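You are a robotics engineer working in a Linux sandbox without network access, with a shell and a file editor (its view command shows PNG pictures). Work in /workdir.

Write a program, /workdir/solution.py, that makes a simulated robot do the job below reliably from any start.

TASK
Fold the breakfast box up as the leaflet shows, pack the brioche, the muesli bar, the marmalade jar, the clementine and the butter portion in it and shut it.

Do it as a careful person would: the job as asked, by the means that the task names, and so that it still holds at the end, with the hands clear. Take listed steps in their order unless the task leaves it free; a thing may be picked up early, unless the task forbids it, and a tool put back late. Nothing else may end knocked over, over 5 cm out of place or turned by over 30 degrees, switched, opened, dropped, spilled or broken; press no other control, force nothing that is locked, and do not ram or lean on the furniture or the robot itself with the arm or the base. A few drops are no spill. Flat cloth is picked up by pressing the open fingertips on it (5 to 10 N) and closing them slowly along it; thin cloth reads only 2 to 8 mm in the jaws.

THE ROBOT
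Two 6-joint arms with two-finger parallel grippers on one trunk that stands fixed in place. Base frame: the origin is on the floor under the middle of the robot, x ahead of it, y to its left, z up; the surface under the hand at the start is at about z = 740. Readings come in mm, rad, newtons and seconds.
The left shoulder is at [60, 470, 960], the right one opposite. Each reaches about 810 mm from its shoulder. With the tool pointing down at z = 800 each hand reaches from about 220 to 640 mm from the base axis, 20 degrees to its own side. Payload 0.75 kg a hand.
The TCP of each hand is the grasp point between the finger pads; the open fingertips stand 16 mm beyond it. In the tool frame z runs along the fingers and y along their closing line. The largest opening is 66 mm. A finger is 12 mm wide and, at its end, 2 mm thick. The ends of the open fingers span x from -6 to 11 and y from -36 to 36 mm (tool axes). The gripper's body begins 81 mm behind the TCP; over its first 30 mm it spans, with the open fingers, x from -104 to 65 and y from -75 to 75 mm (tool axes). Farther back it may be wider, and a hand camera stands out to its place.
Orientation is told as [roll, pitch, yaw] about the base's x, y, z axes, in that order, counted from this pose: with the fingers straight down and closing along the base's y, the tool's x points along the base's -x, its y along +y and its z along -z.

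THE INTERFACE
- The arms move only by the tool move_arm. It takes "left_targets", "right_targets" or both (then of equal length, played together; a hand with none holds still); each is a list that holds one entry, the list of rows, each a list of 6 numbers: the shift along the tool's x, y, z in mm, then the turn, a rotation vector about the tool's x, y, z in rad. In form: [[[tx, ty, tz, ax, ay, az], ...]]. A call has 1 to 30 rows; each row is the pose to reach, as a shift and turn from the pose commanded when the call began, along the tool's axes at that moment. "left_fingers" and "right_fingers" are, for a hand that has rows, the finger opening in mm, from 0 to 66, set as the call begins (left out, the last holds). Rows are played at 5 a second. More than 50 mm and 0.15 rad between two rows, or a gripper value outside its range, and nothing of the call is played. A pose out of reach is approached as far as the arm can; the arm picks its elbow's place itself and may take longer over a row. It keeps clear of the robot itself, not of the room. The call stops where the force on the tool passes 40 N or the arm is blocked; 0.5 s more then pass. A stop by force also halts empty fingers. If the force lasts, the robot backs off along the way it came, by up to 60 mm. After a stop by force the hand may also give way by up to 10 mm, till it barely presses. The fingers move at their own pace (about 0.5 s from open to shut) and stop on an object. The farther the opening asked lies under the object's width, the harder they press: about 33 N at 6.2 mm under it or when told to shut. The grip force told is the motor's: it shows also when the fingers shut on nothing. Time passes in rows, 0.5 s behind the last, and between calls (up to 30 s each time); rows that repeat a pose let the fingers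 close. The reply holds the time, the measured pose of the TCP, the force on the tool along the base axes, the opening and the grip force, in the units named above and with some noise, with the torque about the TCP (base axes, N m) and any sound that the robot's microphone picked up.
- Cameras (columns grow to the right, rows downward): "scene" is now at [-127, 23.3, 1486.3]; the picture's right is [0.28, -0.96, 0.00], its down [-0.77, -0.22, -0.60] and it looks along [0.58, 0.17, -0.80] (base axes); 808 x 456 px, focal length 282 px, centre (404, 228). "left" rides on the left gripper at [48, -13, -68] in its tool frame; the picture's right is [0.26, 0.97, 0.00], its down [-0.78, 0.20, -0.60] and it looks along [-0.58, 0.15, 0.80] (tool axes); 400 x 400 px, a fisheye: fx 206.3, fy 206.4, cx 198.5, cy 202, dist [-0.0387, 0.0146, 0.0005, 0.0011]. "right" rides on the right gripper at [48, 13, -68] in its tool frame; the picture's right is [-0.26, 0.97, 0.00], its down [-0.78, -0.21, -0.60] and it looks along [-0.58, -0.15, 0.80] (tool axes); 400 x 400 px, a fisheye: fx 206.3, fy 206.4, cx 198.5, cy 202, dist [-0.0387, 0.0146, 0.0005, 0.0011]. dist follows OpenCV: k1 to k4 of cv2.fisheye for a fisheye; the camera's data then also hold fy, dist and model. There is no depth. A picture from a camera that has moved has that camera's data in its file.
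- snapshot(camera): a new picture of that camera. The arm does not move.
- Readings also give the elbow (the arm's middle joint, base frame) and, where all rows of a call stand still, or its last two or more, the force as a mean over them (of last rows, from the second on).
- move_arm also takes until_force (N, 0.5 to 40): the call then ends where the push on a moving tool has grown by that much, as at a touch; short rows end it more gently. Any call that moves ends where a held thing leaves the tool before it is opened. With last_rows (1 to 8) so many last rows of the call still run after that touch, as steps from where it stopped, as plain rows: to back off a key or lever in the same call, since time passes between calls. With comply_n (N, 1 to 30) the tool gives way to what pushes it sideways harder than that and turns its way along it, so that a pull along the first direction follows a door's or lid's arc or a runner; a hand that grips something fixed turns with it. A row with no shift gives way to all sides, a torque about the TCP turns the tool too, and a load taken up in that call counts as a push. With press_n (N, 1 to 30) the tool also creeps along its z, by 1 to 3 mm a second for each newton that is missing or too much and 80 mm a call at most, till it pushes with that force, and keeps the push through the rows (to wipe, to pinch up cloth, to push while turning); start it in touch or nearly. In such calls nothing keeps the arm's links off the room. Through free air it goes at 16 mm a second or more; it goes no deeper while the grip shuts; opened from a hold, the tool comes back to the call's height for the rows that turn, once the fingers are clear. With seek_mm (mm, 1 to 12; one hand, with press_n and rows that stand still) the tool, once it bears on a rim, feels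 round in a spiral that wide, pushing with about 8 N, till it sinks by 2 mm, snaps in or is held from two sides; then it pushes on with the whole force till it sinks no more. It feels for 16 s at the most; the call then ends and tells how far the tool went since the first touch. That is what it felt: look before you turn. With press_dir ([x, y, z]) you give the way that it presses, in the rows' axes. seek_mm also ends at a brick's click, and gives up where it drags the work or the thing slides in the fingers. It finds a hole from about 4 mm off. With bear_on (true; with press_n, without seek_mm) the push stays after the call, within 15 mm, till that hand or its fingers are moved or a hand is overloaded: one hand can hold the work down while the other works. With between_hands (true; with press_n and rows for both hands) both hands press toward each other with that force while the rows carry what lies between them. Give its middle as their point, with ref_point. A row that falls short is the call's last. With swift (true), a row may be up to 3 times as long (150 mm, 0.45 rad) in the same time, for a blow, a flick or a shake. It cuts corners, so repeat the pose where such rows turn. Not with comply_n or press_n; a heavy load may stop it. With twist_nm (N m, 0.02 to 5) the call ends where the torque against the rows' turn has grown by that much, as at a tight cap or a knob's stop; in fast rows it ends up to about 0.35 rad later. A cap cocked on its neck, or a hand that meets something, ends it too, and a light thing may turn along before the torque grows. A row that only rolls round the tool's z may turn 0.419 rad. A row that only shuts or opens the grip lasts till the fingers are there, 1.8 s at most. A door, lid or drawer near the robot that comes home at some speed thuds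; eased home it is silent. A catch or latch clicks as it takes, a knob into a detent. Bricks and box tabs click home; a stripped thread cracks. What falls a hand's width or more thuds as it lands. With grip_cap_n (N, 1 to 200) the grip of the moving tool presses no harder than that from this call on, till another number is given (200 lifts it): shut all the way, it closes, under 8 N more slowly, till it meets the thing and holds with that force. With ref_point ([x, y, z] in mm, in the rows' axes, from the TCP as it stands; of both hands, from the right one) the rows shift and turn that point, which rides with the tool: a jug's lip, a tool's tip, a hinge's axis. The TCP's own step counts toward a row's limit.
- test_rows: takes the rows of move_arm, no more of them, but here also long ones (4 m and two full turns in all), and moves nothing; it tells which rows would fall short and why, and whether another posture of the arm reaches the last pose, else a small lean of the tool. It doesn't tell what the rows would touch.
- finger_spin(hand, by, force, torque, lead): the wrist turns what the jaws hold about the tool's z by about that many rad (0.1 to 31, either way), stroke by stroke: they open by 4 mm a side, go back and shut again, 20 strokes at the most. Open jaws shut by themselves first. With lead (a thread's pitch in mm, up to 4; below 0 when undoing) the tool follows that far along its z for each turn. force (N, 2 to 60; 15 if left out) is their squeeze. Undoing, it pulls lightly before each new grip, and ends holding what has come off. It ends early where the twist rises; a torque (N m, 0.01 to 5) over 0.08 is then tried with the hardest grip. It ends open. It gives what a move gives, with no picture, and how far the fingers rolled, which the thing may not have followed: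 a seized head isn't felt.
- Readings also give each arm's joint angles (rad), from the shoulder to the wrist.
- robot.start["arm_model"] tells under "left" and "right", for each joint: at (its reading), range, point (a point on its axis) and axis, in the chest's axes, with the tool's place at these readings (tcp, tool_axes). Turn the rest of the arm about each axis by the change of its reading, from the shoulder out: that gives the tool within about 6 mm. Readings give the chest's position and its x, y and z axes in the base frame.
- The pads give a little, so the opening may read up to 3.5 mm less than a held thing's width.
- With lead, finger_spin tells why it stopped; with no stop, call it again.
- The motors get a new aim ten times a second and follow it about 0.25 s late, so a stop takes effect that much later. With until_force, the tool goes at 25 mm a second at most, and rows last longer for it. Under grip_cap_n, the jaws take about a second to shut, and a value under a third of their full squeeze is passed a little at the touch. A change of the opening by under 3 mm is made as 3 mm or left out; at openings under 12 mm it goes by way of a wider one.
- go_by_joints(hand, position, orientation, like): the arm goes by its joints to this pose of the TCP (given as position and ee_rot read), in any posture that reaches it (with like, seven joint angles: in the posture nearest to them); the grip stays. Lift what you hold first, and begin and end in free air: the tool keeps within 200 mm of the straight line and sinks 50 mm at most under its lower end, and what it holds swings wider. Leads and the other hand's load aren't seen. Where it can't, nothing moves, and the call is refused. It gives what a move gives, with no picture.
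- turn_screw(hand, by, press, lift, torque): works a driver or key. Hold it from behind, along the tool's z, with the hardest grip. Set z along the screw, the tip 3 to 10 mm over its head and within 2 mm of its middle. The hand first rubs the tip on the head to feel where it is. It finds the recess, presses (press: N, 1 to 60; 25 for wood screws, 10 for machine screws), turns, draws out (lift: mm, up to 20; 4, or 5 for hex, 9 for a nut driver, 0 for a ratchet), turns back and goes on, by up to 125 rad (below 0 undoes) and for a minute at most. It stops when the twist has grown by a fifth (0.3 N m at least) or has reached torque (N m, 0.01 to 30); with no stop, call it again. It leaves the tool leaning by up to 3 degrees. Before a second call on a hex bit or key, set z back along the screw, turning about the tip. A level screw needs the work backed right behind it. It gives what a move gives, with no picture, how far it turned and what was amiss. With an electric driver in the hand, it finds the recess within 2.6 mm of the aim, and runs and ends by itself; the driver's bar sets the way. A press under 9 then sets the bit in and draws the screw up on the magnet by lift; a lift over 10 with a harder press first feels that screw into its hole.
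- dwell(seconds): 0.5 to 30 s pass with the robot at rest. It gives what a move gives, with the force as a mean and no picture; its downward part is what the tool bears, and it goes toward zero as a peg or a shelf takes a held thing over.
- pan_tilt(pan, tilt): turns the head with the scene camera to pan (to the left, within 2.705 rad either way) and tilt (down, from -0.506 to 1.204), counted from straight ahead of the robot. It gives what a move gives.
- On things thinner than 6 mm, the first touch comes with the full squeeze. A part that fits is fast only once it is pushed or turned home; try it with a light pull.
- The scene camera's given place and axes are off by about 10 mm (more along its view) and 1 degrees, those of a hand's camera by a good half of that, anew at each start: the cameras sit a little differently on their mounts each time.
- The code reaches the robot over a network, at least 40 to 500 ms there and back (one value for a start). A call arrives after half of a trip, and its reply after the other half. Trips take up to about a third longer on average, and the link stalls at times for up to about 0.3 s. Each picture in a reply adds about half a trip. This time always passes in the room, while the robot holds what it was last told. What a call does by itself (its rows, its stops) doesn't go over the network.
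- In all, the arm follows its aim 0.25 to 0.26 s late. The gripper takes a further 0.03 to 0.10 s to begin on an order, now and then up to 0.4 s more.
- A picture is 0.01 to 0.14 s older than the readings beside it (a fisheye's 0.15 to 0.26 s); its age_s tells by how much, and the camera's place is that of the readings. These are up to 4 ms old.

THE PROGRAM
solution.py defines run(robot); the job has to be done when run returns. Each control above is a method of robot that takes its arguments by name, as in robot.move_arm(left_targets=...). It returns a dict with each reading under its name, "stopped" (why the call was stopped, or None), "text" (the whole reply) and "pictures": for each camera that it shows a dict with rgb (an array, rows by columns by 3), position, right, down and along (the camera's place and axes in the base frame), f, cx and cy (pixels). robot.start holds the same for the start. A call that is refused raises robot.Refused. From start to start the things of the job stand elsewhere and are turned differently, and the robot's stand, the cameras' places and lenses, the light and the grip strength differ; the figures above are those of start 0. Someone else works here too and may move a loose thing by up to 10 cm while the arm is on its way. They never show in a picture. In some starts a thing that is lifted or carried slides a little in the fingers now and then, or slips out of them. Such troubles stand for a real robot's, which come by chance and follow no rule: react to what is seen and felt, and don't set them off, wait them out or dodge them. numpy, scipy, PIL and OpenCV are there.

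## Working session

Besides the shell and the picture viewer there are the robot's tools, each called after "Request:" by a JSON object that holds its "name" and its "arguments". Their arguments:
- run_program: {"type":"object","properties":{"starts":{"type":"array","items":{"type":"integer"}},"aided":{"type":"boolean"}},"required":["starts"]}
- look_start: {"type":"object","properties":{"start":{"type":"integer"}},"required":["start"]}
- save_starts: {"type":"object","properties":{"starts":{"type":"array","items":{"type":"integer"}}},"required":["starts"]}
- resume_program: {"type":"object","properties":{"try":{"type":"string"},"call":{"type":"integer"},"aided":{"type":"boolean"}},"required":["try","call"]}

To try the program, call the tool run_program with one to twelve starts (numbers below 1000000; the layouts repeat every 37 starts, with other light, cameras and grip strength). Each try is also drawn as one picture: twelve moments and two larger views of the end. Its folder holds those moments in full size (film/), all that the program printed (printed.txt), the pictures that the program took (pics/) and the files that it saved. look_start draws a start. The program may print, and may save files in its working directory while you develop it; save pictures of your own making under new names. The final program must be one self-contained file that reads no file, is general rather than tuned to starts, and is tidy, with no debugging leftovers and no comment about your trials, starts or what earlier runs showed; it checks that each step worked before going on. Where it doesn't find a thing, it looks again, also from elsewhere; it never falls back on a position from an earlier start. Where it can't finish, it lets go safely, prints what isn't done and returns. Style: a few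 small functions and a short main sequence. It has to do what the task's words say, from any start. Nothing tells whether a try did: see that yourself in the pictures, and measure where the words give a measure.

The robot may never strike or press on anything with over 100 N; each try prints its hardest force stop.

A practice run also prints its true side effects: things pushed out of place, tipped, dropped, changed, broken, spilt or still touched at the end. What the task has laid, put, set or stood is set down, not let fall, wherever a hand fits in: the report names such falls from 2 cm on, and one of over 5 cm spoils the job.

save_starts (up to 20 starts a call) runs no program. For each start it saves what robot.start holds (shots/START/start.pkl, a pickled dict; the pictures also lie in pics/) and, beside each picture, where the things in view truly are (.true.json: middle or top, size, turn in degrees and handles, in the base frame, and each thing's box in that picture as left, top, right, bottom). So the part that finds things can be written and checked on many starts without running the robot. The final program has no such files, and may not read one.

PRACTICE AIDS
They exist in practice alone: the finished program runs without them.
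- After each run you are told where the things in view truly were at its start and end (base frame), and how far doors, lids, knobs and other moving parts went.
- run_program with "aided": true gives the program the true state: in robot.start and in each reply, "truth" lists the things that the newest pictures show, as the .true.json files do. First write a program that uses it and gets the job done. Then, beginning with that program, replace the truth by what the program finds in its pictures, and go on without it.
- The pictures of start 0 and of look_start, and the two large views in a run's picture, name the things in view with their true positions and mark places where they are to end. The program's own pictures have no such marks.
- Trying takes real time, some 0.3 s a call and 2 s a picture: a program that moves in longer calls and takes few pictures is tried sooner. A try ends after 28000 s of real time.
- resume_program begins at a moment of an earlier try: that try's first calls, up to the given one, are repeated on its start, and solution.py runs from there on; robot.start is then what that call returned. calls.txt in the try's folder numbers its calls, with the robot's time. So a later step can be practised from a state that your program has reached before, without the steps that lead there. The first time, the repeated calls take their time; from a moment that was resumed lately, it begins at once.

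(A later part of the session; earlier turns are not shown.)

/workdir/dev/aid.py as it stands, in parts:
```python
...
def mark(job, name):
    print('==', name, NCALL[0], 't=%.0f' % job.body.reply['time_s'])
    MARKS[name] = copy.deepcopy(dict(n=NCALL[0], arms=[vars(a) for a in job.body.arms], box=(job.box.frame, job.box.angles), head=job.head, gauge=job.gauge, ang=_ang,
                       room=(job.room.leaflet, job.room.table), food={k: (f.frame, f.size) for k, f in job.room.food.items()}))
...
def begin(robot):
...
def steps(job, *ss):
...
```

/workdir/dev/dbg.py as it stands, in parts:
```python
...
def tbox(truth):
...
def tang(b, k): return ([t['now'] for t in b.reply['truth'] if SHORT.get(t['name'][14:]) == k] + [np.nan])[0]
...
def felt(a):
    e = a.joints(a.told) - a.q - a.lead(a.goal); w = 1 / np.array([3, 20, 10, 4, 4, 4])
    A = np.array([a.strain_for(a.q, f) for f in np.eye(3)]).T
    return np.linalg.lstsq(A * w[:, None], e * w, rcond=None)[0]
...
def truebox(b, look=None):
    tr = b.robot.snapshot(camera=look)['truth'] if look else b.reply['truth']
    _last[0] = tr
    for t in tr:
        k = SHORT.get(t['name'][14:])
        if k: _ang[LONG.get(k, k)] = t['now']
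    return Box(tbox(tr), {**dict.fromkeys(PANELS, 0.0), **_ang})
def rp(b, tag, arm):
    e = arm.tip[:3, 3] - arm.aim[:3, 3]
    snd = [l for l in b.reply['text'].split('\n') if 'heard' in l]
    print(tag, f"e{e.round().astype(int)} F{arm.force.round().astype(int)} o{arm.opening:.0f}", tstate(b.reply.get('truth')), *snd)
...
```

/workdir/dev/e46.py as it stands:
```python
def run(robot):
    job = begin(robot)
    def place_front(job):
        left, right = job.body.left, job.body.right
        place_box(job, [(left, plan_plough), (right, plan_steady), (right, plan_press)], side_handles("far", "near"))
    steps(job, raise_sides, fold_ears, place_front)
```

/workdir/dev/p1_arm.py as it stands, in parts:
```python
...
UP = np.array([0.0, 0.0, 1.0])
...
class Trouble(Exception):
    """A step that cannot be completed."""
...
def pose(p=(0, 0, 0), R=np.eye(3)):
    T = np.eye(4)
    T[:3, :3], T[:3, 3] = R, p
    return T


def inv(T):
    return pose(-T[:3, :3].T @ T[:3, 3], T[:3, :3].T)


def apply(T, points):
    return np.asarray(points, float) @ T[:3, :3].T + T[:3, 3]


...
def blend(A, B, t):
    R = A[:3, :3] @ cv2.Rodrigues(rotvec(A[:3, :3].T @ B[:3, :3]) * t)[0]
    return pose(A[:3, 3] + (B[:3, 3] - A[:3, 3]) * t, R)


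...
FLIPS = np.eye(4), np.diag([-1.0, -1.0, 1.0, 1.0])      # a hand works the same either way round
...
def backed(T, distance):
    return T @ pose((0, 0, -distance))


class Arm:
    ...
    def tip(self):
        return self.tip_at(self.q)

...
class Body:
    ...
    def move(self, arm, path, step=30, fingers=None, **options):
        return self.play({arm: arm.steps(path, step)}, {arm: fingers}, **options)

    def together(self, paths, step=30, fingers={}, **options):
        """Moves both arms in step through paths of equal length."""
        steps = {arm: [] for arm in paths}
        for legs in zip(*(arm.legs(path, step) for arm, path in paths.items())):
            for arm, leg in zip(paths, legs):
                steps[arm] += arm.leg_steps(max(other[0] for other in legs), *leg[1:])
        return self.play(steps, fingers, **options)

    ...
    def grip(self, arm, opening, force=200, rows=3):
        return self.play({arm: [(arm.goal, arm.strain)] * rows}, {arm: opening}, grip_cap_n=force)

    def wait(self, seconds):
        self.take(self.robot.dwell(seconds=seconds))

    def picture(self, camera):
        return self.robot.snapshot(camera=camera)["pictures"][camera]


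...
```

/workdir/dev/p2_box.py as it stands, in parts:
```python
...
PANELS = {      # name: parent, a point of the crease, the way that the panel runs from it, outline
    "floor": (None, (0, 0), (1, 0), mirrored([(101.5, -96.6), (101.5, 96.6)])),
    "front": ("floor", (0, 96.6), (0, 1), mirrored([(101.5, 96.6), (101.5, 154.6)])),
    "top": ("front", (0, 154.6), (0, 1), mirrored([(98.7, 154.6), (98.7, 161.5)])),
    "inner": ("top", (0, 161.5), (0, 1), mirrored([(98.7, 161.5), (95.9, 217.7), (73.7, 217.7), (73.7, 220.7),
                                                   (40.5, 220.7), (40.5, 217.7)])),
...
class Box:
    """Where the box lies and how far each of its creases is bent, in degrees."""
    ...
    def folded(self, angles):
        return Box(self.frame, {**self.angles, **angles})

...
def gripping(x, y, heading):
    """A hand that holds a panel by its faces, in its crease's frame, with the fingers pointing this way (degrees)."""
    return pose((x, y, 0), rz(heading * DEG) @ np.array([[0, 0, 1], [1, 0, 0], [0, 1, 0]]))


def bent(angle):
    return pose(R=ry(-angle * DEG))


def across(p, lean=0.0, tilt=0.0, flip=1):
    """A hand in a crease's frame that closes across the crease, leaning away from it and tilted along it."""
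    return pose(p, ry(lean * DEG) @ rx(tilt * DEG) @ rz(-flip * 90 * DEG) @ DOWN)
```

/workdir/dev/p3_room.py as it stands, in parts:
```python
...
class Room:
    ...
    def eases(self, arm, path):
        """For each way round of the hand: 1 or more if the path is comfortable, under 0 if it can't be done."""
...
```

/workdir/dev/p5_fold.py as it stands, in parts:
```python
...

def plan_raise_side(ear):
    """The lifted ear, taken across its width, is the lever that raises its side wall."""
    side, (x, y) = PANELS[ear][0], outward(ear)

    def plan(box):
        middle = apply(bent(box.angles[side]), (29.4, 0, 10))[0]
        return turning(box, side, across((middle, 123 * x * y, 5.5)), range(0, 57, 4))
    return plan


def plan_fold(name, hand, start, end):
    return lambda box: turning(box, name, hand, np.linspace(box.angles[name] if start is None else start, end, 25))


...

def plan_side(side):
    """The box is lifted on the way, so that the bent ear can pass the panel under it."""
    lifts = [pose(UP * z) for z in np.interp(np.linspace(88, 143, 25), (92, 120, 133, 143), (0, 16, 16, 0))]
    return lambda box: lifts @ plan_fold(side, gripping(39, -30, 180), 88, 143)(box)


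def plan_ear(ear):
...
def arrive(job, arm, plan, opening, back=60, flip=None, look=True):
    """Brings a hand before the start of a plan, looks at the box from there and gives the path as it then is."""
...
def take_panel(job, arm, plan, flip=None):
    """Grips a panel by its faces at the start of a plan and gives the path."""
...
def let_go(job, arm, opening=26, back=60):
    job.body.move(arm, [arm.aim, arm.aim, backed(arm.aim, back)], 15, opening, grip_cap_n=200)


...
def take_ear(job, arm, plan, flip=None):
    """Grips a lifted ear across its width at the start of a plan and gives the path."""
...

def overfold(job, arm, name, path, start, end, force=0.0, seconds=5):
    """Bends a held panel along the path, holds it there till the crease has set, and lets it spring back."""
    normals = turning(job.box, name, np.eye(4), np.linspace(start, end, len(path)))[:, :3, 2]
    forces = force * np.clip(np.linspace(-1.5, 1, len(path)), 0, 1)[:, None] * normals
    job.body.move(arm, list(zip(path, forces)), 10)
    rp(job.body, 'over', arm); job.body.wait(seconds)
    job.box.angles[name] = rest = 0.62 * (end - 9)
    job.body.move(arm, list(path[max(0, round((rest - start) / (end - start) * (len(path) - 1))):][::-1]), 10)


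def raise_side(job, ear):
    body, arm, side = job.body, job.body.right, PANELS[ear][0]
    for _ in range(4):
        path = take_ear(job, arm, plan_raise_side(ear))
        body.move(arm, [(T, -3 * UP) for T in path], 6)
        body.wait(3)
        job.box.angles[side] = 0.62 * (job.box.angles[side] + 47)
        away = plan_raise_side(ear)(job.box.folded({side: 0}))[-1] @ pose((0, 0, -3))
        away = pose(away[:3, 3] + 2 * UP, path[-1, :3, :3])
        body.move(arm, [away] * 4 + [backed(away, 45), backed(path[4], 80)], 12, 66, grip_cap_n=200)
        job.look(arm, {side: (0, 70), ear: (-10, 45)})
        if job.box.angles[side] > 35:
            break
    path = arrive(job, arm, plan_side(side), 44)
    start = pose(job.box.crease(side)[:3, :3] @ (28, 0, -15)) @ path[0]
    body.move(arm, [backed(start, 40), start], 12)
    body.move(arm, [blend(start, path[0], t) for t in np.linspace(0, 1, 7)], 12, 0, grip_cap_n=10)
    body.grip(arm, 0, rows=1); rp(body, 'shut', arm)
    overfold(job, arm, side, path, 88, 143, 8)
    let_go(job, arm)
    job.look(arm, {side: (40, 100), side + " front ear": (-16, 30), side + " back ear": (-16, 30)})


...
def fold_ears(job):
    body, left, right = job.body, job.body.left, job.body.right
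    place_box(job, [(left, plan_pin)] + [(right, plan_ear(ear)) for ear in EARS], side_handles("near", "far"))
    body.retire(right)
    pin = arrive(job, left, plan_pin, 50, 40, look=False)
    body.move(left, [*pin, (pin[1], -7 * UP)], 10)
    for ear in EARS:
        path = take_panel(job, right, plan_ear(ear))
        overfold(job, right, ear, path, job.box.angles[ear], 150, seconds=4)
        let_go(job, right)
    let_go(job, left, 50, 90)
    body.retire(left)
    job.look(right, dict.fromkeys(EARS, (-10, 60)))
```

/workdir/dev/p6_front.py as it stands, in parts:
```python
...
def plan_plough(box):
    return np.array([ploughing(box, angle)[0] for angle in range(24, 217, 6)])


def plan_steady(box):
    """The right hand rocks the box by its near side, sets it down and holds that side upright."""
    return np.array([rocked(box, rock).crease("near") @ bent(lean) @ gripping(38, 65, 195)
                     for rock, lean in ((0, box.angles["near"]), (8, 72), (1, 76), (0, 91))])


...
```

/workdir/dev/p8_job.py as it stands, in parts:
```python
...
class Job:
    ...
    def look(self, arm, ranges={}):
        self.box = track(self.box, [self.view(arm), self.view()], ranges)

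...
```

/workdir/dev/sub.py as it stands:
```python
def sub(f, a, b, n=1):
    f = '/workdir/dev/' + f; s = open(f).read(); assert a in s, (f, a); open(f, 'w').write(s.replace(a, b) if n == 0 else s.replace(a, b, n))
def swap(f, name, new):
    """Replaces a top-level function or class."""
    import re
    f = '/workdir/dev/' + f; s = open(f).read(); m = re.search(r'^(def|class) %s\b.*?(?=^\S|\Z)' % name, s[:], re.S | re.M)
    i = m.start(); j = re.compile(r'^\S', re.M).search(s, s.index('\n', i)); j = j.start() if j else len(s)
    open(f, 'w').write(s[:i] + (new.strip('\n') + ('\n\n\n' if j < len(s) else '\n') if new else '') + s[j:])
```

Request:
{"name": "resume_program", "arguments": {"try": "091_start7", "call": 247, "aided": true}}

```text
start 7: the program ran to its end; ended at 625 s after 31 calls; force stops 1, the hardest at 43 N; side effects: bb box front is still touched; bb box right side is still touched; bb box inner is still touched; picture: runs/092_start7/film.png
truly, at the start (base frame, mm): breakfast box middle [435.0, -220.0, 741.0], turned -166.0 degrees; brioche middle [386.0, 236.0, 757.0], turned -118.0 degrees; breakfast box inside top [435.0, -221.0, 743.0], turned -166.0 degrees; muesli bar middle [514.0, 193.0, 749.0], turned 66.0 degrees; marmalade jar middle [598.0, 91.0, 760.0], turned 16.0 degrees; clementine middle [305.0, 34.0, 759.0], turned -4.0 degrees; butter portion middle [303.0, 155.0, 748.0], turned -69.0 degrees; breakfast box front wall middle [404.0, -98.0, 741.0], turned to -0.0 degrees (shut 90.0, open 0.0); breakfast box wall top middle [396.0, -66.0, 741.0], turned to -0.0 degrees (shut 90.0, open 0.0); breakfast box right front ear middle [278.0, -132.0, 741.0], turned to -0.0 degrees (shut 90.0,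 open 0.0); breakfast box right side middle [308.0, -251.0, 741.0], turned to 0.0 degrees (shut 90.0, open 0.0); breakfast box inner wall middle [388.0, -35.0, 741.0], turned to -0.0 degrees (shut 90.0, open 0.0); breakfast box left front ear middle [531.0, -69.0, 741.0], turned to -0.0 degrees (shut 90.0, open 0.0); breakfast box left side middle [561.0, -188.0, 741.0], turned to 0.0 degrees (shut 90.0, open 0.0); breakfast box back wall middle [465.0, -342.0, 741.0], turned to -0.0 degrees (shut 90.0, open 0.0); breakfast box right back ear middle [338.0, -370.0, 741.0], turned to 0.0 degrees (shut 90.0, open 0.0)
truly, at the end (base frame, mm): breakfast box middle [440.0, -158.0, 741.0], turned 153.0 degrees; brioche middle [386.0, 236.0, 757.0], turned -118.0 degrees; breakfast box inside top [439.0, -160.0, 743.0], turned 153.0 degrees; muesli bar middle [514.0, 193.0, 749.0], turned 66.0 degrees; marmalade jar middle [598.0, 91.0, 760.0], turned 16.0 degrees; clementine middle [305.0, 34.0, 759.0], turned -4.0 degrees; butter portion middle [303.0, 155.0, 748.0], turned -69.0 degrees; breakfast box right front ear middle [418.0, -41.0, 771.0], turned to 88.5 degrees (shut 90.0, open 0.0); breakfast box right back ear middle [332.0, -209.0, 771.0], turned to 86.7 degrees (shut 90.0, open 0.0); breakfast box right side middle [349.0, -111.0, 771.0], turned to 88.0 degrees (shut 90.0, open 0.0); breakfast box front wall middle [487.0, -67.0, 770.0], turned to 78.2 degrees (shut 90.0, open 0.0); breakfast box wall top middle [489.0, -62.0, 802.0], turned to 18.0 degrees (shut 90.0, open 0.0); breakfast box inner wall middle [480.0, -81.0, 825.0], turned to 39.9 degrees (shut 90.0, open 0.0); breakfast box back wall middle [383.0, -270.0, 741.0], turned to 0.0 degrees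 (shut 90.0, open 0.0); breakfast box left front ear middle [551.0, -109.0, 775.0], turned to 87.2 degrees (shut 90.0, open 0.0); breakfast box left back ear middle [465.0, -277.0, 775.0], turned to 86.9 degrees (shut 90.0, open 0.0)
truly, parts that move: breakfast box front wall turns from 90 (shut) to 0 (open) degrees: -0 at the start, -1.2 to 91.1 on the way, 78.2 at the end; breakfast box wall top turns from 90 (shut) to 0 (open) degrees: -0 at the start, -0.1 to 41 on the way, 18 at the end; breakfast box right front ear turns from 90 (shut) to 0 (open) degrees: -0 at the start, -21.4 to 149.9 on the way, 88.5 at the end; breakfast box right side turns from 90 (shut) to 0 (open) degrees: 0 at the start, 0 to 145.6 on the way, 88 at the end; breakfast box inner wall turns from 90 (shut) to 0 (open) degrees: -0 at the start, -0 to 81 on the way, 39.9 at the end; breakfast box left front ear turns from 90 (shut) to 0 (open) degrees: -0 at the start, -6.7 to 148.8 on the way, 87.2 at the end; breakfast box left side turns from 90 (shut) to 0 (open) degrees: 0 at the start, -0.2 to 139 on the way, 78.8 at the end; breakfast box back wall turns from 90 (shut) to 0 (open) degrees: -0 at the start, -7.6 to 1.7 on the way, 0 at the end
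```

```bash
cd /workdir; d=$(ls -d runs/* | tail -1); echo $d; cut -c1-200 $d/log.txt
```

```text
runs/092_start7
== roll 247 t=573
  look 252 box[439, -157, 742] -27 t0 nearBE=87 near=82 nearFE=87 farBE=87 far=79 
== under 259 t=599
78 outer [ 17.3 100.8] inner [ 17.3 100.8] e [-5.5  0.9  0.3] box [0.1 3.6] [76, 7, 6, 86, 90, 89]
90 outer [40.5 58.1] inner [-5.  99.4] e [-6.7  3.2 -3.5] box [0.1 3.6] [90, 5, 5, 90, 90, 90]
102 outer [32.7 62. ] inner [-15.  100.7] e [-3.4  1.3 -0.6] box [-0.9  7.1] [90, 13, 10, 92, 90, 91]
114 outer [27.4 61.6] inner [-22.5  97.6] e [-2.3  2.2 -1.5] box [-1.4  5.7] [91, 22, 13, 94, 90, 98]
126 outer [22.8 59.5] inner [-29.   92.7] e [-1.2  2.5 -2.7] box [-1.4  5.7] [91, 35, 13, 96, 90, 100]
138 outer [23.2 56.5] inner [-30.5  86.4] e [ 0.9  2.4 -3.6] box [1.8 6.3] [91, 41, 13, 97, 90, 101]
150 outer [22.3 53.9] inner [-32.6  80.8] e [ 3.1  2.  -2.8] box [2.6 6.7] [91, 41, 21, 97, 90, 106]
162 outer [21.  46.7] inner [-35.7  70.5] e [ 3.3  2.2 -5.8] box [3.5 7.2] [91, 36, 47, 96, 90, 108]
174 outer [18.4 43.7] inner [-39.8  64.5] e [ 1.9  1.8 -4. ] box [3.5 7.2] [91, 34, 59, 96, 90, 108]
186 outer [16.4 39.7] inner [-43.  57.] e [-1.1  1.6 -3.5] box [4.  6.3] [91, 28, 76, 94, 90, 107]
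198 outer [ 3.3 29.1] inner [-58.6  40.5] e [-16.   13.4 -11.3] box [3.1 5.9] [87, 29, 81, 89, 90, 90]
210 outer [16.4 22. ] inner [-45.4  28.8] e [ -5.6   9.8 -15.4] box [3.1 5.9] [68, 19, 41, 86, 90, 88]
222 outer [20.4 23.1] inner [-41.6  27.4] e [ -3.7   7.7 -13.2] box [3.1 5.9] [66, 19, 41, 86, 90, 88]
closing outer [ 8.2 22.4] inner [-29.8  25.2] e [ -6.5  10.6 -13.6] box [1.9 2.3] [77, 19, 41, 87, 88, 88]
== end 278 t=625
```

```bash
cd /workdir && ls runs/092_start7/film runs/092_start7/pics; tail -32 runs/092_start7/calls.txt | cut -c1-100 | head -40
```

```text
runs/092_start7/film:
00_0s.png
01_26s.png
02_52s.png
03_100s.png
04_129s.png
05_168s.png
06_218s.png
07_276s.png
08_348s.png
09_490s.png
10_585s.png
11_625s.png

runs/092_start7/pics:
290_scene.json
290_scene.png
294_right.json
294_right.png
295_scene.json
295_scene.png
302_scene.json
302_scene.png
305_scene.json
305_scene.png
318_left.json
318_left.png
319_right.json
319_right.png
320_scene.json
320_scene.png
247 572.6 s snapshot
248 579.3 s move_arm
249 583.1 s move_arm
250 584.3 s dwell
251 584.4 s snapshot
252 584.6 s snapshot
253 586.9 s move_arm
254 588.3 s move_arm
255 590.0 s move_arm
256 595.3 s move_arm
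257 597.2 s move_arm
258 599.2 s move_arm
259 599.4 s snapshot
260 606.2 s move_arm
261 607.2 s move_arm
262 607.4 s snapshot
263 609.7 s move_arm
264 610.9 s move_arm
265 612.0 s move_arm
266 613.0 s move_arm
267 614.2 s move_arm
268 615.3 s move_arm
269 616.4 s move_arm
270 617.5 s move_arm
271 618.6 s move_arm
272 619.7 s move_arm
273 620.7 s move_arm
274 621.8 s move_arm
275 621.9 s snapshot
276 622.1 s snapshot
277 622.4 s snapshot
278 624.9 s move_arm
```

View /workdir/runs/092_start7/film.png

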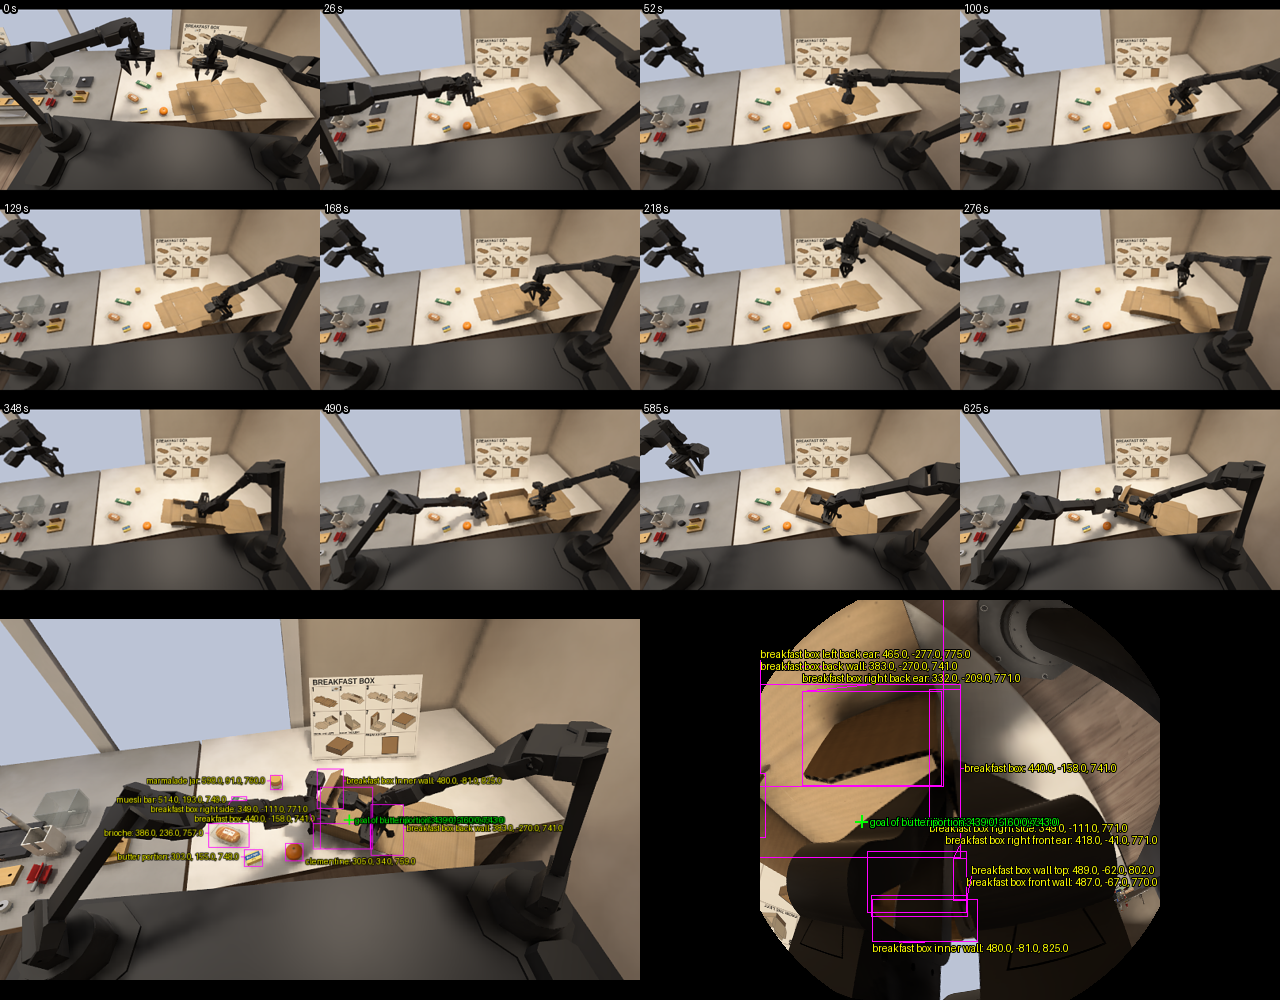

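```bash
cd /workdir && cat >> dev/aid.py <<'E'
def st(job, tag, arm):
    b = job.body; tr = b.reply['truth']; C = inv(Box(job.gauge @ tbox(tr)).crease('front'))
    h = apply(C, apply(arm.tip, [(0, s * arm.opening / 2, 0) for s in (-1, 1)])); h = h[np.argsort(-h[:, 0])]
    print(tag, 'out', h[0, ::2].round(), 'in', h[1, ::2].round(), 'o%.0f' % arm.opening, 'e', (C[:3, :3] @ (arm.tip - arm.aim)[:3, 3]).round(), 'F', C[:3, :3] @ felt(arm), 'box', apply(C, job.box.crease('front')[:3, 3])[:2].round(),
          *['%s%.0f' % (k[0] + k[-2:] * ('E' in k), tang(b, k)) for k in ('front', 'top', 'inner', 'far', 'farFE', 'near', 'nearFE')], *[l for l in b.reply['text'].split('\n') if 'heard' in l])
E
cat > dev/e48.py <<'E'
def ploughing(box, angle):
    over = max(0, angle - 90)
    if over:
        p = (-2, 0, 58) + apply(bent(90 + over / 2), (6.9, 0, 0)) + apply(bent(angle), (35, 0, -1.5))
        force = (-np.interp(over, (0, 18, 45, 70, 126), (1.5, 3, 2, 0.5, 0)), 0, -np.interp(over, (0, 60, 126), (0, 4, 6)))
    else:
        p, force = apply(bent(angle), (101, 0, -1.5)), 1.5 * bent(max(angle, 45))[:3, 2]
    lean = np.interp(angle, (24, 90, 180, 216), (46, 42, 18, 4))
    hand = across(p + (0, 50, 0), lean, -np.interp(lean, (0, 15, 30, 45), (38, 33, 22, 5)))
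    crease = box.crease("front")
    return crease @ hand @ pose((0, 31 * (angle > 80), 0)), crease[:3, :3] @ force
def roll(job):
    body, left, right = job.body, job.body.left, job.body.right
    steady = plan_steady(job.box); steady = steady @ max(FLIPS, key=lambda f: (steady[2] @ f)[:3, 0] @ right.tip[:3, 0])
    flip = FLIPS[np.argmax(job.room.eases(left, plan_plough(job.box)))]
    for angles, opening in [(range(24, 79, 6), 0)] + [(range(a, a + 11, 6), 62) for a in range(84, 217, 12)]:
        pushes = [(T @ flip, force) for T, force in (ploughing(job.box, min(a, 216)) for a in angles)]
        holds = [(steady[3], -7 * UP - force * (1, 1, 0)) for _, force in pushes]
        body.together({left: pushes, right: holds}, 5, {left: opening})
        if angles[0] in (24,): body.picture('scene')
        st(job, angles[-1], left)
    R = job.box.crease("front")[:3, :3]; mark(job, 'rolled')
    body.move(left, [(pose(R @ (3, 0, -1) * t) @ pushes[-1][0], R @ (-2, 0, -12)) for t in np.linspace(0, 1, 9)],
              fingers=0, grip_cap_n=7); st(job, 'closing', left)
def run(robot):
    steps(begin(robot), roll)
E
./res 092_start7 under dev/e48.py; cat > last <<'E'
#!/bin/sh
cd /workdir; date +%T; d=$(ls -d runs/* | tail -1); echo $d; cut -c1-${1:-200} $d/log.txt
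E
chmod +x last
```

```text
resume 092_start7 call 259
```

Request:
{"name": "resume_program", "arguments": {"try": "092_start7", "call": 259, "aided": true}}

```text
start 7: the program ran to its end; ended at 624 s after 16 calls; force stops 0; side effects: bb box front is still touched; bb box inner is still touched; bb box right side is still touched; picture: runs/093_start7/film.png
truly, at the start (base frame, mm): breakfast box middle [435.0, -220.0, 741.0], turned -166.0 degrees; brioche middle [386.0, 236.0, 757.0], turned -118.0 degrees; breakfast box inside top [435.0, -221.0, 743.0], turned -166.0 degrees; muesli bar middle [514.0, 193.0, 749.0], turned 66.0 degrees; marmalade jar middle [598.0, 91.0, 760.0], turned 16.0 degrees; clementine middle [305.0, 34.0, 759.0], turned -4.0 degrees; butter portion middle [303.0, 155.0, 748.0], turned -69.0 degrees; breakfast box front wall middle [404.0, -98.0, 741.0], turned to -0.0 degrees (shut 90.0, open 0.0); breakfast box wall top middle [396.0, -66.0, 741.0], turned to -0.0 degrees (shut 90.0, open 0.0); breakfast box right front ear middle [278.0, -132.0, 741.0], turned to -0.0 degrees (shut 90.0, open 0.0); breakfast box right side middle [308.0, -251.0, 741.0], turned to 0.0 degrees (shut 90.0, open 0.0); breakfast box inner wall middle [388.0, -35.0, 741.0], turned to -0.0 degrees (shut 90.0, open 0.0); breakfast box left front ear middle [531.0, -69.0, 741.0], turned to -0.0 degrees (shut 90.0, open 0.0); breakfast box left side middle [561.0, -188.0, 741.0], turned to 0.0 degrees (shut 90.0, open 0.0); breakfast box back wall middle [465.0, -342.0, 741.0], turned to -0.0 degrees (shut 90.0, open 0.0); breakfast box right back ear middle [338.0, -370.0, 741.0], turned to 0.0 degrees (shut 90.0,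 open 0.0)
truly, at the end (base frame, mm): breakfast box middle [441.0, -158.0, 741.0], turned 153.0 degrees; brioche middle [386.0, 236.0, 757.0], turned -118.0 degrees; breakfast box inside top [440.0, -160.0, 743.0], turned 153.0 degrees; muesli bar middle [514.0, 193.0, 749.0], turned 66.0 degrees; marmalade jar middle [598.0, 91.0, 760.0], turned 16.0 degrees; clementine middle [305.0, 34.0, 759.0], turned -4.0 degrees; butter portion middle [303.0, 155.0, 748.0], turned -69.0 degrees; breakfast box right front ear middle [419.0, -42.0, 771.0], turned to 89.6 degrees (shut 90.0, open 0.0); breakfast box right back ear middle [334.0, -210.0, 771.0], turned to 86.7 degrees (shut 90.0, open 0.0); breakfast box right side middle [351.0, -112.0, 771.0], turned to 89.8 degrees (shut 90.0, open 0.0); breakfast box inner wall middle [474.0, -93.0, 787.0], turned to 103.1 degrees (shut 90.0, open 0.0); breakfast box wall top middle [485.0, -73.0, 803.0], turned to 29.0 degrees (shut 90.0, open 0.0); breakfast box front wall middle [485.0, -72.0, 771.0], turned to 88.9 degrees (shut 90.0, open 0.0); breakfast box back wall middle [384.0, -270.0, 742.0], turned to 0.0 degrees (shut 90.0, open 0.0); breakfast box left front ear middle [551.0, -109.0, 774.0], turned to 89.4 degrees (shut 90.0, open 0.0); breakfast box left back ear middle [465.0, -277.0, 774.0], turned to 86.8 degrees (shut 90.0, open 0.0)
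truly, parts that move: breakfast box front wall turns from 90 (shut) to 0 (open) degrees: -0 at the start, -0.2 to 91 on the way, 88.9 at the end; breakfast box wall top turns from 90 (shut) to 0 (open) degrees: -0 at the start, -0 to 37.5 on the way, 29 at the end; breakfast box right front ear turns from 90 (shut) to 0 (open) degrees: -0 at the start, -0 to 106.8 on the way, 89.6 at the end; breakfast box right side turns from 90 (shut) to 0 (open) degrees: 0 at the start, 0 to 90.7 on the way, 89.8 at the end; breakfast box inner wall turns from 90 (shut) to 0 (open) degrees: -0 at the start, -0 to 103.1 on the way, 103.1 at the end; breakfast box left front ear turns from 90 (shut) to 0 (open) degrees: -0 at the start, -0 to 96.3 on the way, 89.4 at the end; breakfast box left side turns from 90 (shut) to 0 (open) degrees: 0 at the start, 0 to 78.8 on the way, 78.8 at the end; breakfast box back wall turns from 90 (shut) to 0 (open) degrees: -0 at the start, -0.1 to 1.5 on the way, 0 at the end
```

```bash
/workdir/last
```

```text
04:17:44
runs/093_start7
== roll 259 t=599
78 out [26. 97.] in [26. 97.] o0 e [ 2. -2. -2.] F [-2.1 -0.3 -1.1] box [2. 5.] f70 t7 i6 fnan fFE86 n91 nFE89
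90 out [48. 55.] in [ 2. 97.] o62 e [-2.  0. -4.] F [-1.2  0.1 -0.8] box [2. 5.] f87 t5 i5 fnan fFE89 n91 nFE90
102 out [41. 59.] in [-7. 97.] o62 e [ 1. -0. -2.] F [-3.8 -2.  -5.3] box [1. 7.] f90 t8 i6 fnan fFE91 n91 nFE90
114 out [38. 60.] in [-11.  96.] o62 e [ 5. -1. -1.] F [-4.9 -2.4 -9.1] box [1. 8.] f90 t12 i10 fnan fFE92 n91 nFE90
126 out [39. 60.] in [-13.  93.] o62 e [10. -3. -1.] F [ -6.3  -4.8 -13.2] box [ 2. 11.] f91 t14 i12 fnan fFE92 n90 nFE99
138 out [35. 58.] in [-18.  88.] o62 e [ 9. -3. -1.] F [ -6.4  -6.3 -14.4] box [ 4. 10.] f91 t25 i12 fnan fFE94 n90 nFE100
150 out [31. 57.] in [-24.  84.] o62 e [ 9. -3.  1.] F [ -6.8  -8.8 -17. ] box [ 4. 10.] f91 t38 i12 fnan fFE96 n90 nFE100
162 out [27. 52.] in [-29.  76.] o62 e [ 7. -2.  0.] F [ -4.7  -6.4 -12.8] box [ 4. 10.] f91 t38 i32 fnan fFE96 n90 nFE100
174 out [27. 46.] in [-31.  67.] o62 e [ 8. -2. -1.] F [ -5.   -6.9 -12.3] box [ 4. 10.] f91 t31 i59 fnan fFE95 n90 nFE101
186 out [27. 46.] in [-32.  63.] o62 e [ 8. -4.  2.] F [-3.3 -3.7 -8.5] box [ 4. 10.] f91 t28 i71 fnan fFE94 n90 nFE107
198 out [27. 46.] in [-33.  59.] o62 e [ 6. -5.  6.] F [-2.4 -2.7 -8. ] box [ 4. 10.] f91 t27 i80 fnan fFE93 n90 nFE105
210 out [13. 40.] in [-49.  48.] o63 e [-12.   2.   2.] F [ 0.2 -3.7 -6.8] box [ 4. 10.] f90 t26 i88 fnan fFE92 n90 nFE92
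222 out [12. 35.] in [-50.  40.] o62 e [-15.   6.  -2.] F [ 0.6 -4.1 -7.6] box [ 4. 10.] f89 t26 i96 fnan fFE89 n90 nFE90
== rolled 274 t=622
closing out [ 1. 28.] in [-45.  32.] o46 e [-20.  13.  -8.] F [ 0.5 -3.1 -4.7] box [1. 3.] f89 t29 i103 fnan fFE89 n90 nFE90
== end 275 t=624
```

```bash
cd /workdir && cat > dev/e49.py <<'E'
def sides(job):
    body, arm = job.body, job.body.right
    for side in ('far', 'near'):
        path = take_panel(job, arm, plan_fold(side, gripping(39, -30, 180), None, 135))
        body.move(arm, list(path), 10); rp(body, 'over', arm)
        low = pose(apply(job.box.crease(side) @ bent(150), (42, -30, 5)), path[-1, :3, :3])
        for force, secs in ((12, 5), (18, 5), (18, 30), (24, 5)):
            body.move(arm, [(low, -force * UP)] * 3, 3, 14); body.picture('scene'); rp(body, 'low', arm); print('   ', tang(body, side))
            body.wait(secs); print('   ', tang(body, side))
            body.move(arm, list(path[3:][::-1]), 10, 30); body.wait(2); print(force, secs, 'rest', truebox(body, 'scene').angles[side])
            body.move(arm, list(path[3:]), 10, 0)
        body.move(arm, list(path[3:][::-1]), 10)
        let_go(job, arm); job.look(arm, {side: (70, 100)})
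    for _ in range(3): body.wait(30); a = truebox(body, 'scene').angles; print(a['far'], a['near'])
def run(robot):
    steps(begin(robot), sides)
E
./res 091_start7 fold_ears dev/e49.py
```

```text
resume 091_start7 call 168
```

Request:
{"name": "resume_program", "arguments": {"try": "091_start7", "call": 168, "aided": true}}

```text
start 7: the program ran to its end; ended at 728 s after 86 calls; force stops 4, the hardest at 46 N; side effects: none; picture: runs/094_start7/film.png
truly, at the start (base frame, mm): breakfast box middle [435.0, -220.0, 741.0], turned -166.0 degrees; brioche middle [386.0, 236.0, 757.0], turned -118.0 degrees; breakfast box inside top [435.0, -221.0, 743.0], turned -166.0 degrees; muesli bar middle [514.0, 193.0, 749.0], turned 66.0 degrees; marmalade jar middle [598.0, 91.0, 760.0], turned 16.0 degrees; clementine middle [305.0, 34.0, 759.0], turned -4.0 degrees; butter portion middle [303.0, 155.0, 748.0], turned -69.0 degrees; breakfast box front wall middle [404.0, -98.0, 741.0], turned to -0.0 degrees (shut 90.0, open 0.0); breakfast box wall top middle [396.0, -66.0, 741.0], turned to -0.0 degrees (shut 90.0, open 0.0); breakfast box right front ear middle [278.0, -132.0, 741.0], turned to -0.0 degrees (shut 90.0, open 0.0); breakfast box right side middle [308.0, -251.0, 741.0], turned to 0.0 degrees (shut 90.0, open 0.0); breakfast box inner wall middle [388.0, -35.0, 741.0], turned to -0.0 degrees (shut 90.0, open 0.0); breakfast box left front ear middle [531.0, -69.0, 741.0], turned to -0.0 degrees (shut 90.0, open 0.0); breakfast box left side middle [561.0, -188.0, 741.0], turned to 0.0 degrees (shut 90.0, open 0.0); breakfast box back wall middle [465.0, -342.0, 741.0], turned to -0.0 degrees (shut 90.0, open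 0.0); breakfast box right back ear middle [338.0, -370.0, 741.0], turned to 0.0 degrees (shut 90.0, open 0.0)
truly, at the end (base frame, mm): breakfast box middle [393.0, -286.0, 742.0], turned 169.0 degrees; brioche middle [386.0, 236.0, 757.0], turned -118.0 degrees; breakfast box inside top [393.0, -287.0, 743.0], turned 169.0 degrees; muesli bar middle [514.0, 193.0, 749.0], turned 66.0 degrees; marmalade jar middle [598.0, 91.0, 760.0], turned 16.0 degrees; clementine middle [305.0, 34.0, 759.0], turned -4.0 degrees; butter portion middle [303.0, 155.0, 748.0], turned -69.0 degrees; breakfast box right side middle [293.0, -266.0, 771.0], turned to 88.1 degrees (shut 90.0, open 0.0); breakfast box right front ear middle [308.0, -145.0, 770.0], turned to -15.6 degrees (shut 90.0, open 0.0); breakfast box right back ear middle [265.0, -385.0, 770.0], turned to -8.7 degrees (shut 90.0, open 0.0); breakfast box front wall middle [417.0, -162.0, 742.0], turned to 0.3 degrees (shut 90.0, open 0.0); breakfast box wall top middle [424.0, -131.0, 742.0], turned to 0.2 degrees (shut 90.0, open 0.0); breakfast box back wall middle [369.0, -409.0, 742.0], turned to -0.1 degrees (shut 90.0, open 0.0); breakfast box left side middle [494.0, -306.0, 771.0], turned to 87.6 degrees (shut 90.0, open 0.0); breakfast box inner wall middle [430.0, -99.0, 742.0], turned to 0.2 degrees (shut 90.0, open 0.0); breakfast box left front ear middle [536.0, -197.0, 770.0], turned to -43.1 degrees (shut 90.0, open 0.0)
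truly, parts that move: breakfast box front wall turns from 90 (shut) to 0 (open) degrees: -0 at the start, -0.6 to 1.2 on the way, 0.3 at the end; breakfast box wall top turns from 90 (shut) to 0 (open) degrees: -0 at the start, -0 to 0.7 on the way, 0.2 at the end; breakfast box right front ear turns from 90 (shut) to 0 (open) degrees: -0 at the start, -37.6 to 0.3 on the way, -15.6 at the end; breakfast box right side turns from 90 (shut) to 0 (open) degrees: 0 at the start, 0 to 150.9 on the way, 88.1 at the end; breakfast box inner wall turns from 90 (shut) to 0 (open) degrees: -0 at the start, -0 to 0.7 on the way, 0.2 at the end; breakfast box left front ear turns from 90 (shut) to 0 (open) degrees: -0 at the start, -76.1 to 1.3 on the way, -43.1 at the end; breakfast box left side turns from 90 (shut) to 0 (open) degrees: 0 at the start, -0.2 to 160.3 on the way, 87.6 at the end; breakfast box back wall turns from 90 (shut) to 0 (open) degrees: -0 at the start, -7.6 to 0.1 on the way, -0.1 at the end
```

```bash
/workdir/last
```

```text
04:31:54
runs/094_start7
== sides 168 t=358
  look 172 box[391, -290, 742] -12 t0 far=81 farBE=3 near=83 nearBE=-3 
over e[1 1 0] F[1 1 4] o2 box[388, -291, 741] -12 t0 far=134 farBE=0 
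low e[5 0 1] F[ 7 -2 21] o16 box[388, -292, 741] -12 t0 far=141 farBE=-8 farFE=-8 nearFE=-8 
    141.1
    148.3
12 5 rest 84.6
low e[ 3  0 -1] F[ 6 -2 26] o17 box[388, -292, 741] -12 t0 far=146 farBE=-21 farFE=-21 
    146.2
    154.4
18 5 rest 86.2
low e[ 1  0 -3] F[ 8 -2 20] o17 box[388, -294, 741] -12 t0 far=150 farBE=-35 farFE=-35 
    150.3
    160.3
18 30 rest 89.9
low e[-3  0 -9] F[11 -2 25] o16 box[385, -297, 741] -12 t0 far=160 farBE=-76 farFE=-76 
    160.2
    160.3
24 5 rest 89.7
  look 208 box[388, -301, 742] -11 t0 far=88 farBE=-43 farFE=-43  ERR [0.2 0.4 0. ] {'far front ear': (0, -43), 'far back ear': (2, -43)}
  look 212 box[388, -301, 742] -11 t0  ERR [ 1.   2.1 -0. ] {'far front ear': (0, -43), 'near front ear': (-1, -8)}
over e[0 0 0] F[-6 -3  4] o2 box[390, -299, 742] -11 t0 near=134 
low e[-2  1 -3] F[-12  -7  28] o18 box[392, -299, 741] -12 t0 near=144 nearFE=-15 nearBE=-14 
    144.3
    150.9
12 5 rest 85.8
  !! stopped in row 8 (right hand): the force on the tool passed its limit at 46 N (the readings are from after the stop); the commanded pose is now the measured one
low e[0 0 0] F[3 3 7] o20 box[395, -294, 741] -11 t0 near=142 nearBE=-12 
    142.1
    141.7
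18 5 rest 84.8
  !! stopped in row 8 (right hand): the force on the tool passed its limit at 40 N (the readings are from after the stop); the commanded pose is now the measured one
low e[0 0 0] F[1 2 1] o29 box[395, -293, 741] -12 t0 near=135 nearBE=-9 
    135.3
    140.9
18 30 rest 83.7
  !! stopped in row 7 (right hand): the force on the tool passed its limit at 44 N (the readings are from after the stop); the commanded pose is now the measured one
low e[0 0 0] F[-1  0  3] o29 box[391, -289, 741] -11 t0 near=137 
    137.4
    142.1
24 5 rest 86.7
  look 248 box[393, -286, 742] -11 t0 near=88  ERR [ 0.9  1.1 -0.1] {'near back ear': (-5, -9), 'far front ear': (0, -43), 'near front ear': (-1, -16)}
87.6 88.1
87.6 88.1
87.6 88.1
== end 254 t=727
```

```bash
cd /workdir && for s in 16 7 26; do echo "-- $s"; grep -E 'far=|near=' runs/089_start$s/log.txt | sed -n '1,200p' | grep look | tail -5 | cut -c1-120; sed -n '/== fold_front/,/== raise_back/p' runs/089_start$s/log.txt | sed 's/box\[[^]]*\]//' | cut -c1-130; done
```

```text
-- 16
  look 163 box[461, -198, 742] -9 t0 nearBE=24 near=44 
  look 178 box[464, -194, 742] -9 t0 near=85 nearBE=-3 
  look 209 box[398, -242, 742] 0 t0 far=83 
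  look 279 box[424, -160, 742] 5 t0 inner=92 far=88 near=88 
  look 292 box[426, -164, 743] 4 t1 inner=116 top=64 far=88 
== fold_front 245
frame [ 425. -160.    7.] foot 1.5 [0.6, 0.6, 1.4, 3.4] 0s
  look 250  0 t0 nearBE=86 
  look 257  6 t0 
frame [ 425. -161.    6.] foot 1.5 [0.7, 0.6, 1.5, 3.4] 0s
  look 262  6 t0 
roll e[ 1 -1 -1] F[-3  6  2] o0  5 t0 inner=6 near=92 top=7 nearFE=89 front=75 
roll e[ -4  -1 -10] F[-2  9  5] o62  5 t0 top=65 front=90 inner=69 farFE=93 
closing e[ -7  -2 -15] F[  5 -16  -1] o32  5 t0 inner=85 front=88 top=71 farFE=89 
  look 279  5 t0 inner=92 far=88 near=88 
far e[-10   1 -15] F[-3  6  1] o12  5 t0 far=92 inner=106 
10 e[-7  0 -7] F[ 2 -8 -1] o10  4 t0 inner=110 top=69 
14 e[-6 -1 -3] F[-3  4  5] o9  4 t0 inner=112 front=90 
20 e[-6 -2 -2] F[-6 10 12] o9  4 t0 top=67 
200 e[-6 -2 -1] F[-5 11 13] o9  4 t0 inner=113 
  look 292  4 t1 inner=116 top=64 far=88 
press e[1 1 0] F[ 4  4 17] o9  4 t0 
soft e[-3 -4  0] F[-2  4 13] o9  4 t0 
30 e[ 1 -1 -1] F[10 11 29] o9  4 t0 inner=109 top=71 
out e[1 0 0] F[ 0 -1 -3] o20  5 t0 top=90 inner=90 near=90  heard: click, click
both e[ 1  4 -6] F[-4 10 23] o0  5 t0 top=93 inner=87 
  look 304  6 t0 
== raise_back 304
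-- 7
  look 154 box[396, -279, 742] -15 t0 farBE=24 far=42 
  look 168 box[396, -280, 742] -15 t0 far=85 farBE=-3 farFE=-10 
  look 179 box[409, -259, 742] 0 t0 near=83 
  look 267 box[422, -158, 742] -22 t0 inner=48 far=91 
  look 292 box[428, -162, 742] -24 t0 farFE=86 top=57 far=86 front=52 nearFE=86 near=86 
== fold_front 234
frame [ 425. -160.  -21.] foot 1.0 [2.1, 1.0, 1.6, 3.6] 1s
  look 239  0 t0 
  look 246  -20 t0 
frame [ 425. -160.  -21.] foot 0.9 [2.1, 1.0, 1.6, 3.6] 1s
  look 251  -20 t0 
roll e[-3 -2  1] F[-4  8  2] o0  -20 t1 inner=6 near=91 top=7 nearFE=89 front=75 
roll e[-15  -6  -9] F[-4  5  6] o62  -21 t0 nearFE=93 inner=25 top=98 front=90 farFE=93 
closing e[-16  -6  -8] F[ 3 -9  1] o41  -21 t0 nearFE=91 inner=36 farFE=91 
  look 267  -22 t0 inner=48 far=91 
far e[-13  -1 -10] F[ 1 -3  1] o28  -22 t0 inner=53 
10 e[-4  0  0] F[-4  5 -2] o20  -24 t0 inner=62 
14 e[-3 -1  2] F[-8 11 16] o20  -25 t0 
20 e[-3 -2  4] F[-8  9 16] o20  -25 t0 
200 e[-3 -2  5] F[-8 11 17] o19  -25 t0 top=95 inner=65 
  look 280  -23 t0 top=91 inner=72 
press e[-1 -1 -3] F[-6 -4 18] o9  -23 t0 
soft e[-1 -3  4] F[-4  2 13] o19  -23 t0 
30 e[-1 -1 -3] F[ 6  6 32] o9  -23 t0 
out e[ 1  0 -1] F[ 1  0 -5] o20  -24 t0 top=95 inner=65 
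both e[-1  3 -2] F[  6 -10  16] o0  -24 t0 top=97 inner=42 
  look 292  -24 t0 farFE=86 top=57 far=86 front=52 nearFE=86 near=86 
== raise_back 292
-- 26
  look 168 box[344, -205, 742] -1 t0 farBE=24 far=43 
  look 182 box[342, -205, 742] 0 t0 far=86 farBE=-4 farFE=-11 
  look 285 box[423, -140, 742] -23 t0 inner=66 far=89 
  look 298 box[426, -144, 742] -25 t0 inner=83 top=83 far=89 
  look 310 box[422, -151, 742] -26 t0 inner=50 farFE=86 top=54 front=52 far=86 nearFE=87 near=86 
== fold_front 252
frame [ 425. -140.  -21.] foot 1.5 [1.6, 1.1, 1.1, 4.0] 1s
  look 257  0 t0 
  look 264  -20 t0 
frame [ 424. -141.  -20.] foot 1.6 [1.6, 1.0, 1.1, 3.9] 1s
  look 269  -20 t0 
roll e[-4 -2  0] F[-3  4 -1] o0  -20 t1 inner=6 near=91 top=7 nearFE=89 front=75 
roll e[-14  -5 -10] F[-3  4  6] o62  -21 t0 inner=42 top=87 front=88 farFE=89 
closing e[-18  -7  -9] F[  3 -11   1] o44  -20 t0 near=89 inner=46 top=89 
  look 285  -23 t0 inner=66 far=89 
far e[-10   3 -11] F[ 0 -1  1] o20  -24 t0 far=91 inner=72 top=91 
10 e[-6  1 -2] F[ 0 -4 -2] o19  -25 t0 
14 e[-5 -2  0] F[-5  2 12] o19  -26 t0 
20 e[-5 -2  2] F[-5  2 14] o19  -26 t0 inner=75 top=88 
200 e[-5 -3  3] F[-4  2 14] o18  -26 t0 inner=77 front=89 
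  look 298  -25 t0 inner=83 top=83 far=89 
press e[-1 -1 -2] F[12 10 18] o10  -25 t0 
soft e[-3 -3  3] F[-2  1 13] o18  -25 t0 nearFE=91 
30 e[-3 -3 -2] F[-2  0 28] o10  -26 t0 inner=85 top=81 
out e[ 1 -1  1] F[ 2 -3 -3] o19  -26 t0 farFE=91 
both e[-2  1 -2] F[ 0 -3 23] o0  -27 t0 top=89 inner=75 
  look 310  -26 t0 inner=50 farFE=86 top=54 front=52 far=86 nearFE=87 near=86 
== raise_back 310
```

```bash
cd /workdir && cat > /tmp/s.py <<'E'
import sys; sys.path.insert(0, '/workdir/dev')
from sub import *
f='p5_fold.py'
swap(f, 'plan_side', '''
def plan_side(side):
    """The box is lifted on the way, so that the bent ear can pass the panel under it."""
    lifts = [pose(UP * z) for z in np.interp(np.linspace(88, 136, 25), (92, 120, 129, 136), (0, 16, 16, 0))]
    return lambda box: lifts @ plan_fold(side, gripping(39, -30, 180), 88, 136)(box)
''')
swap(f, 'overfold', '')
swap(f, 'raise_side', '''
def lever_side(job, ear):
    body, arm, side = job.body, job.body.right, PANELS[ear][0]
    for _ in range(4):
        path = take_ear(job, arm, plan_raise_side(ear))
        body.move(arm, [(T, -3 * UP) for T in path], 6)
        body.wait(3)
        job.box.angles[side] = 27 + 0.6 * job.box.angles[side]
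        away = plan_raise_side(ear)(job.box.folded({side: 0}))[-1] @ pose((0, 0, -3))
        away = pose(away[:3, 3] + 2 * UP, path[-1, :3, :3])
        body.move(arm, [away] * 4 + [backed(away, 45), backed(path[4], 80)], 12, 66, grip_cap_n=200)
        job.look(arm, {side: (0, 70), ear: (-10, 45)})
        if job.box.angles[side] > 35:
            return
    raise Trouble(f"the {side} side doesn't come up")


def crease_side(job, side):
    """Bends a side far inward and holds it there, so that it springs back to about upright."""
    body, arm = job.body, job.body.right
    for _ in range(3):
        path = arrive(job, arm, plan_side(side), 44)
        crease = job.box.crease(side)
        start = pose(apply(crease @ bent(job.box.angles[side]), (39, -30, 0)), path[0, :3, :3])
        body.move(arm, [backed(start, 40), start], 12)
        body.move(arm, [blend(start, path[0], t) for t in np.linspace(0, 1, 7)], 12, 0, grip_cap_n=10)
        body.grip(arm, 0, rows=1); rp(body, 'shut', arm)
        if body.move(arm, list(path), 10):
            low = pose(apply(crease @ bent(149), (42, -30, 5)), path[-1, :3, :3])
            body.move(arm, [(blend(path[-1], low, t), -11 * t * UP) for t in np.linspace(0, 1, 15)], fingers=14); rp(body, 'low', arm)
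            body.wait(5)
        body.move(arm, [path[12], path[0], backed(path[0], 60)], 10, 26)
        job.box.angles.update({side: 86, side + " front ear": -10, side + " back ear": -10})
        job.look(arm, {side: (40, 100), side + " front ear": (-44, 30), side + " back ear": (-44, 30)})
        if job.box.angles[side] > 81:
            return
    raise Trouble(f"the {side} side doesn't stay up")
''')
sub(f, "        raise_side(job, ear)\n", "        lever_side(job, ear)\n        crease_side(job, side)\n")
sub(f, '''        overfold(job, right, ear, path, job.box.angles[ear], 150, seconds=4)
''', '''        body.move(right, list(path), 10)
        body.wait(4)
        body.move(right, list(path[:14:-1]), 10)
        job.box.angles[ear] = 87
''')
E
python /tmp/s.py; ./mk dev/e46.py
```

```text
(no output)
```

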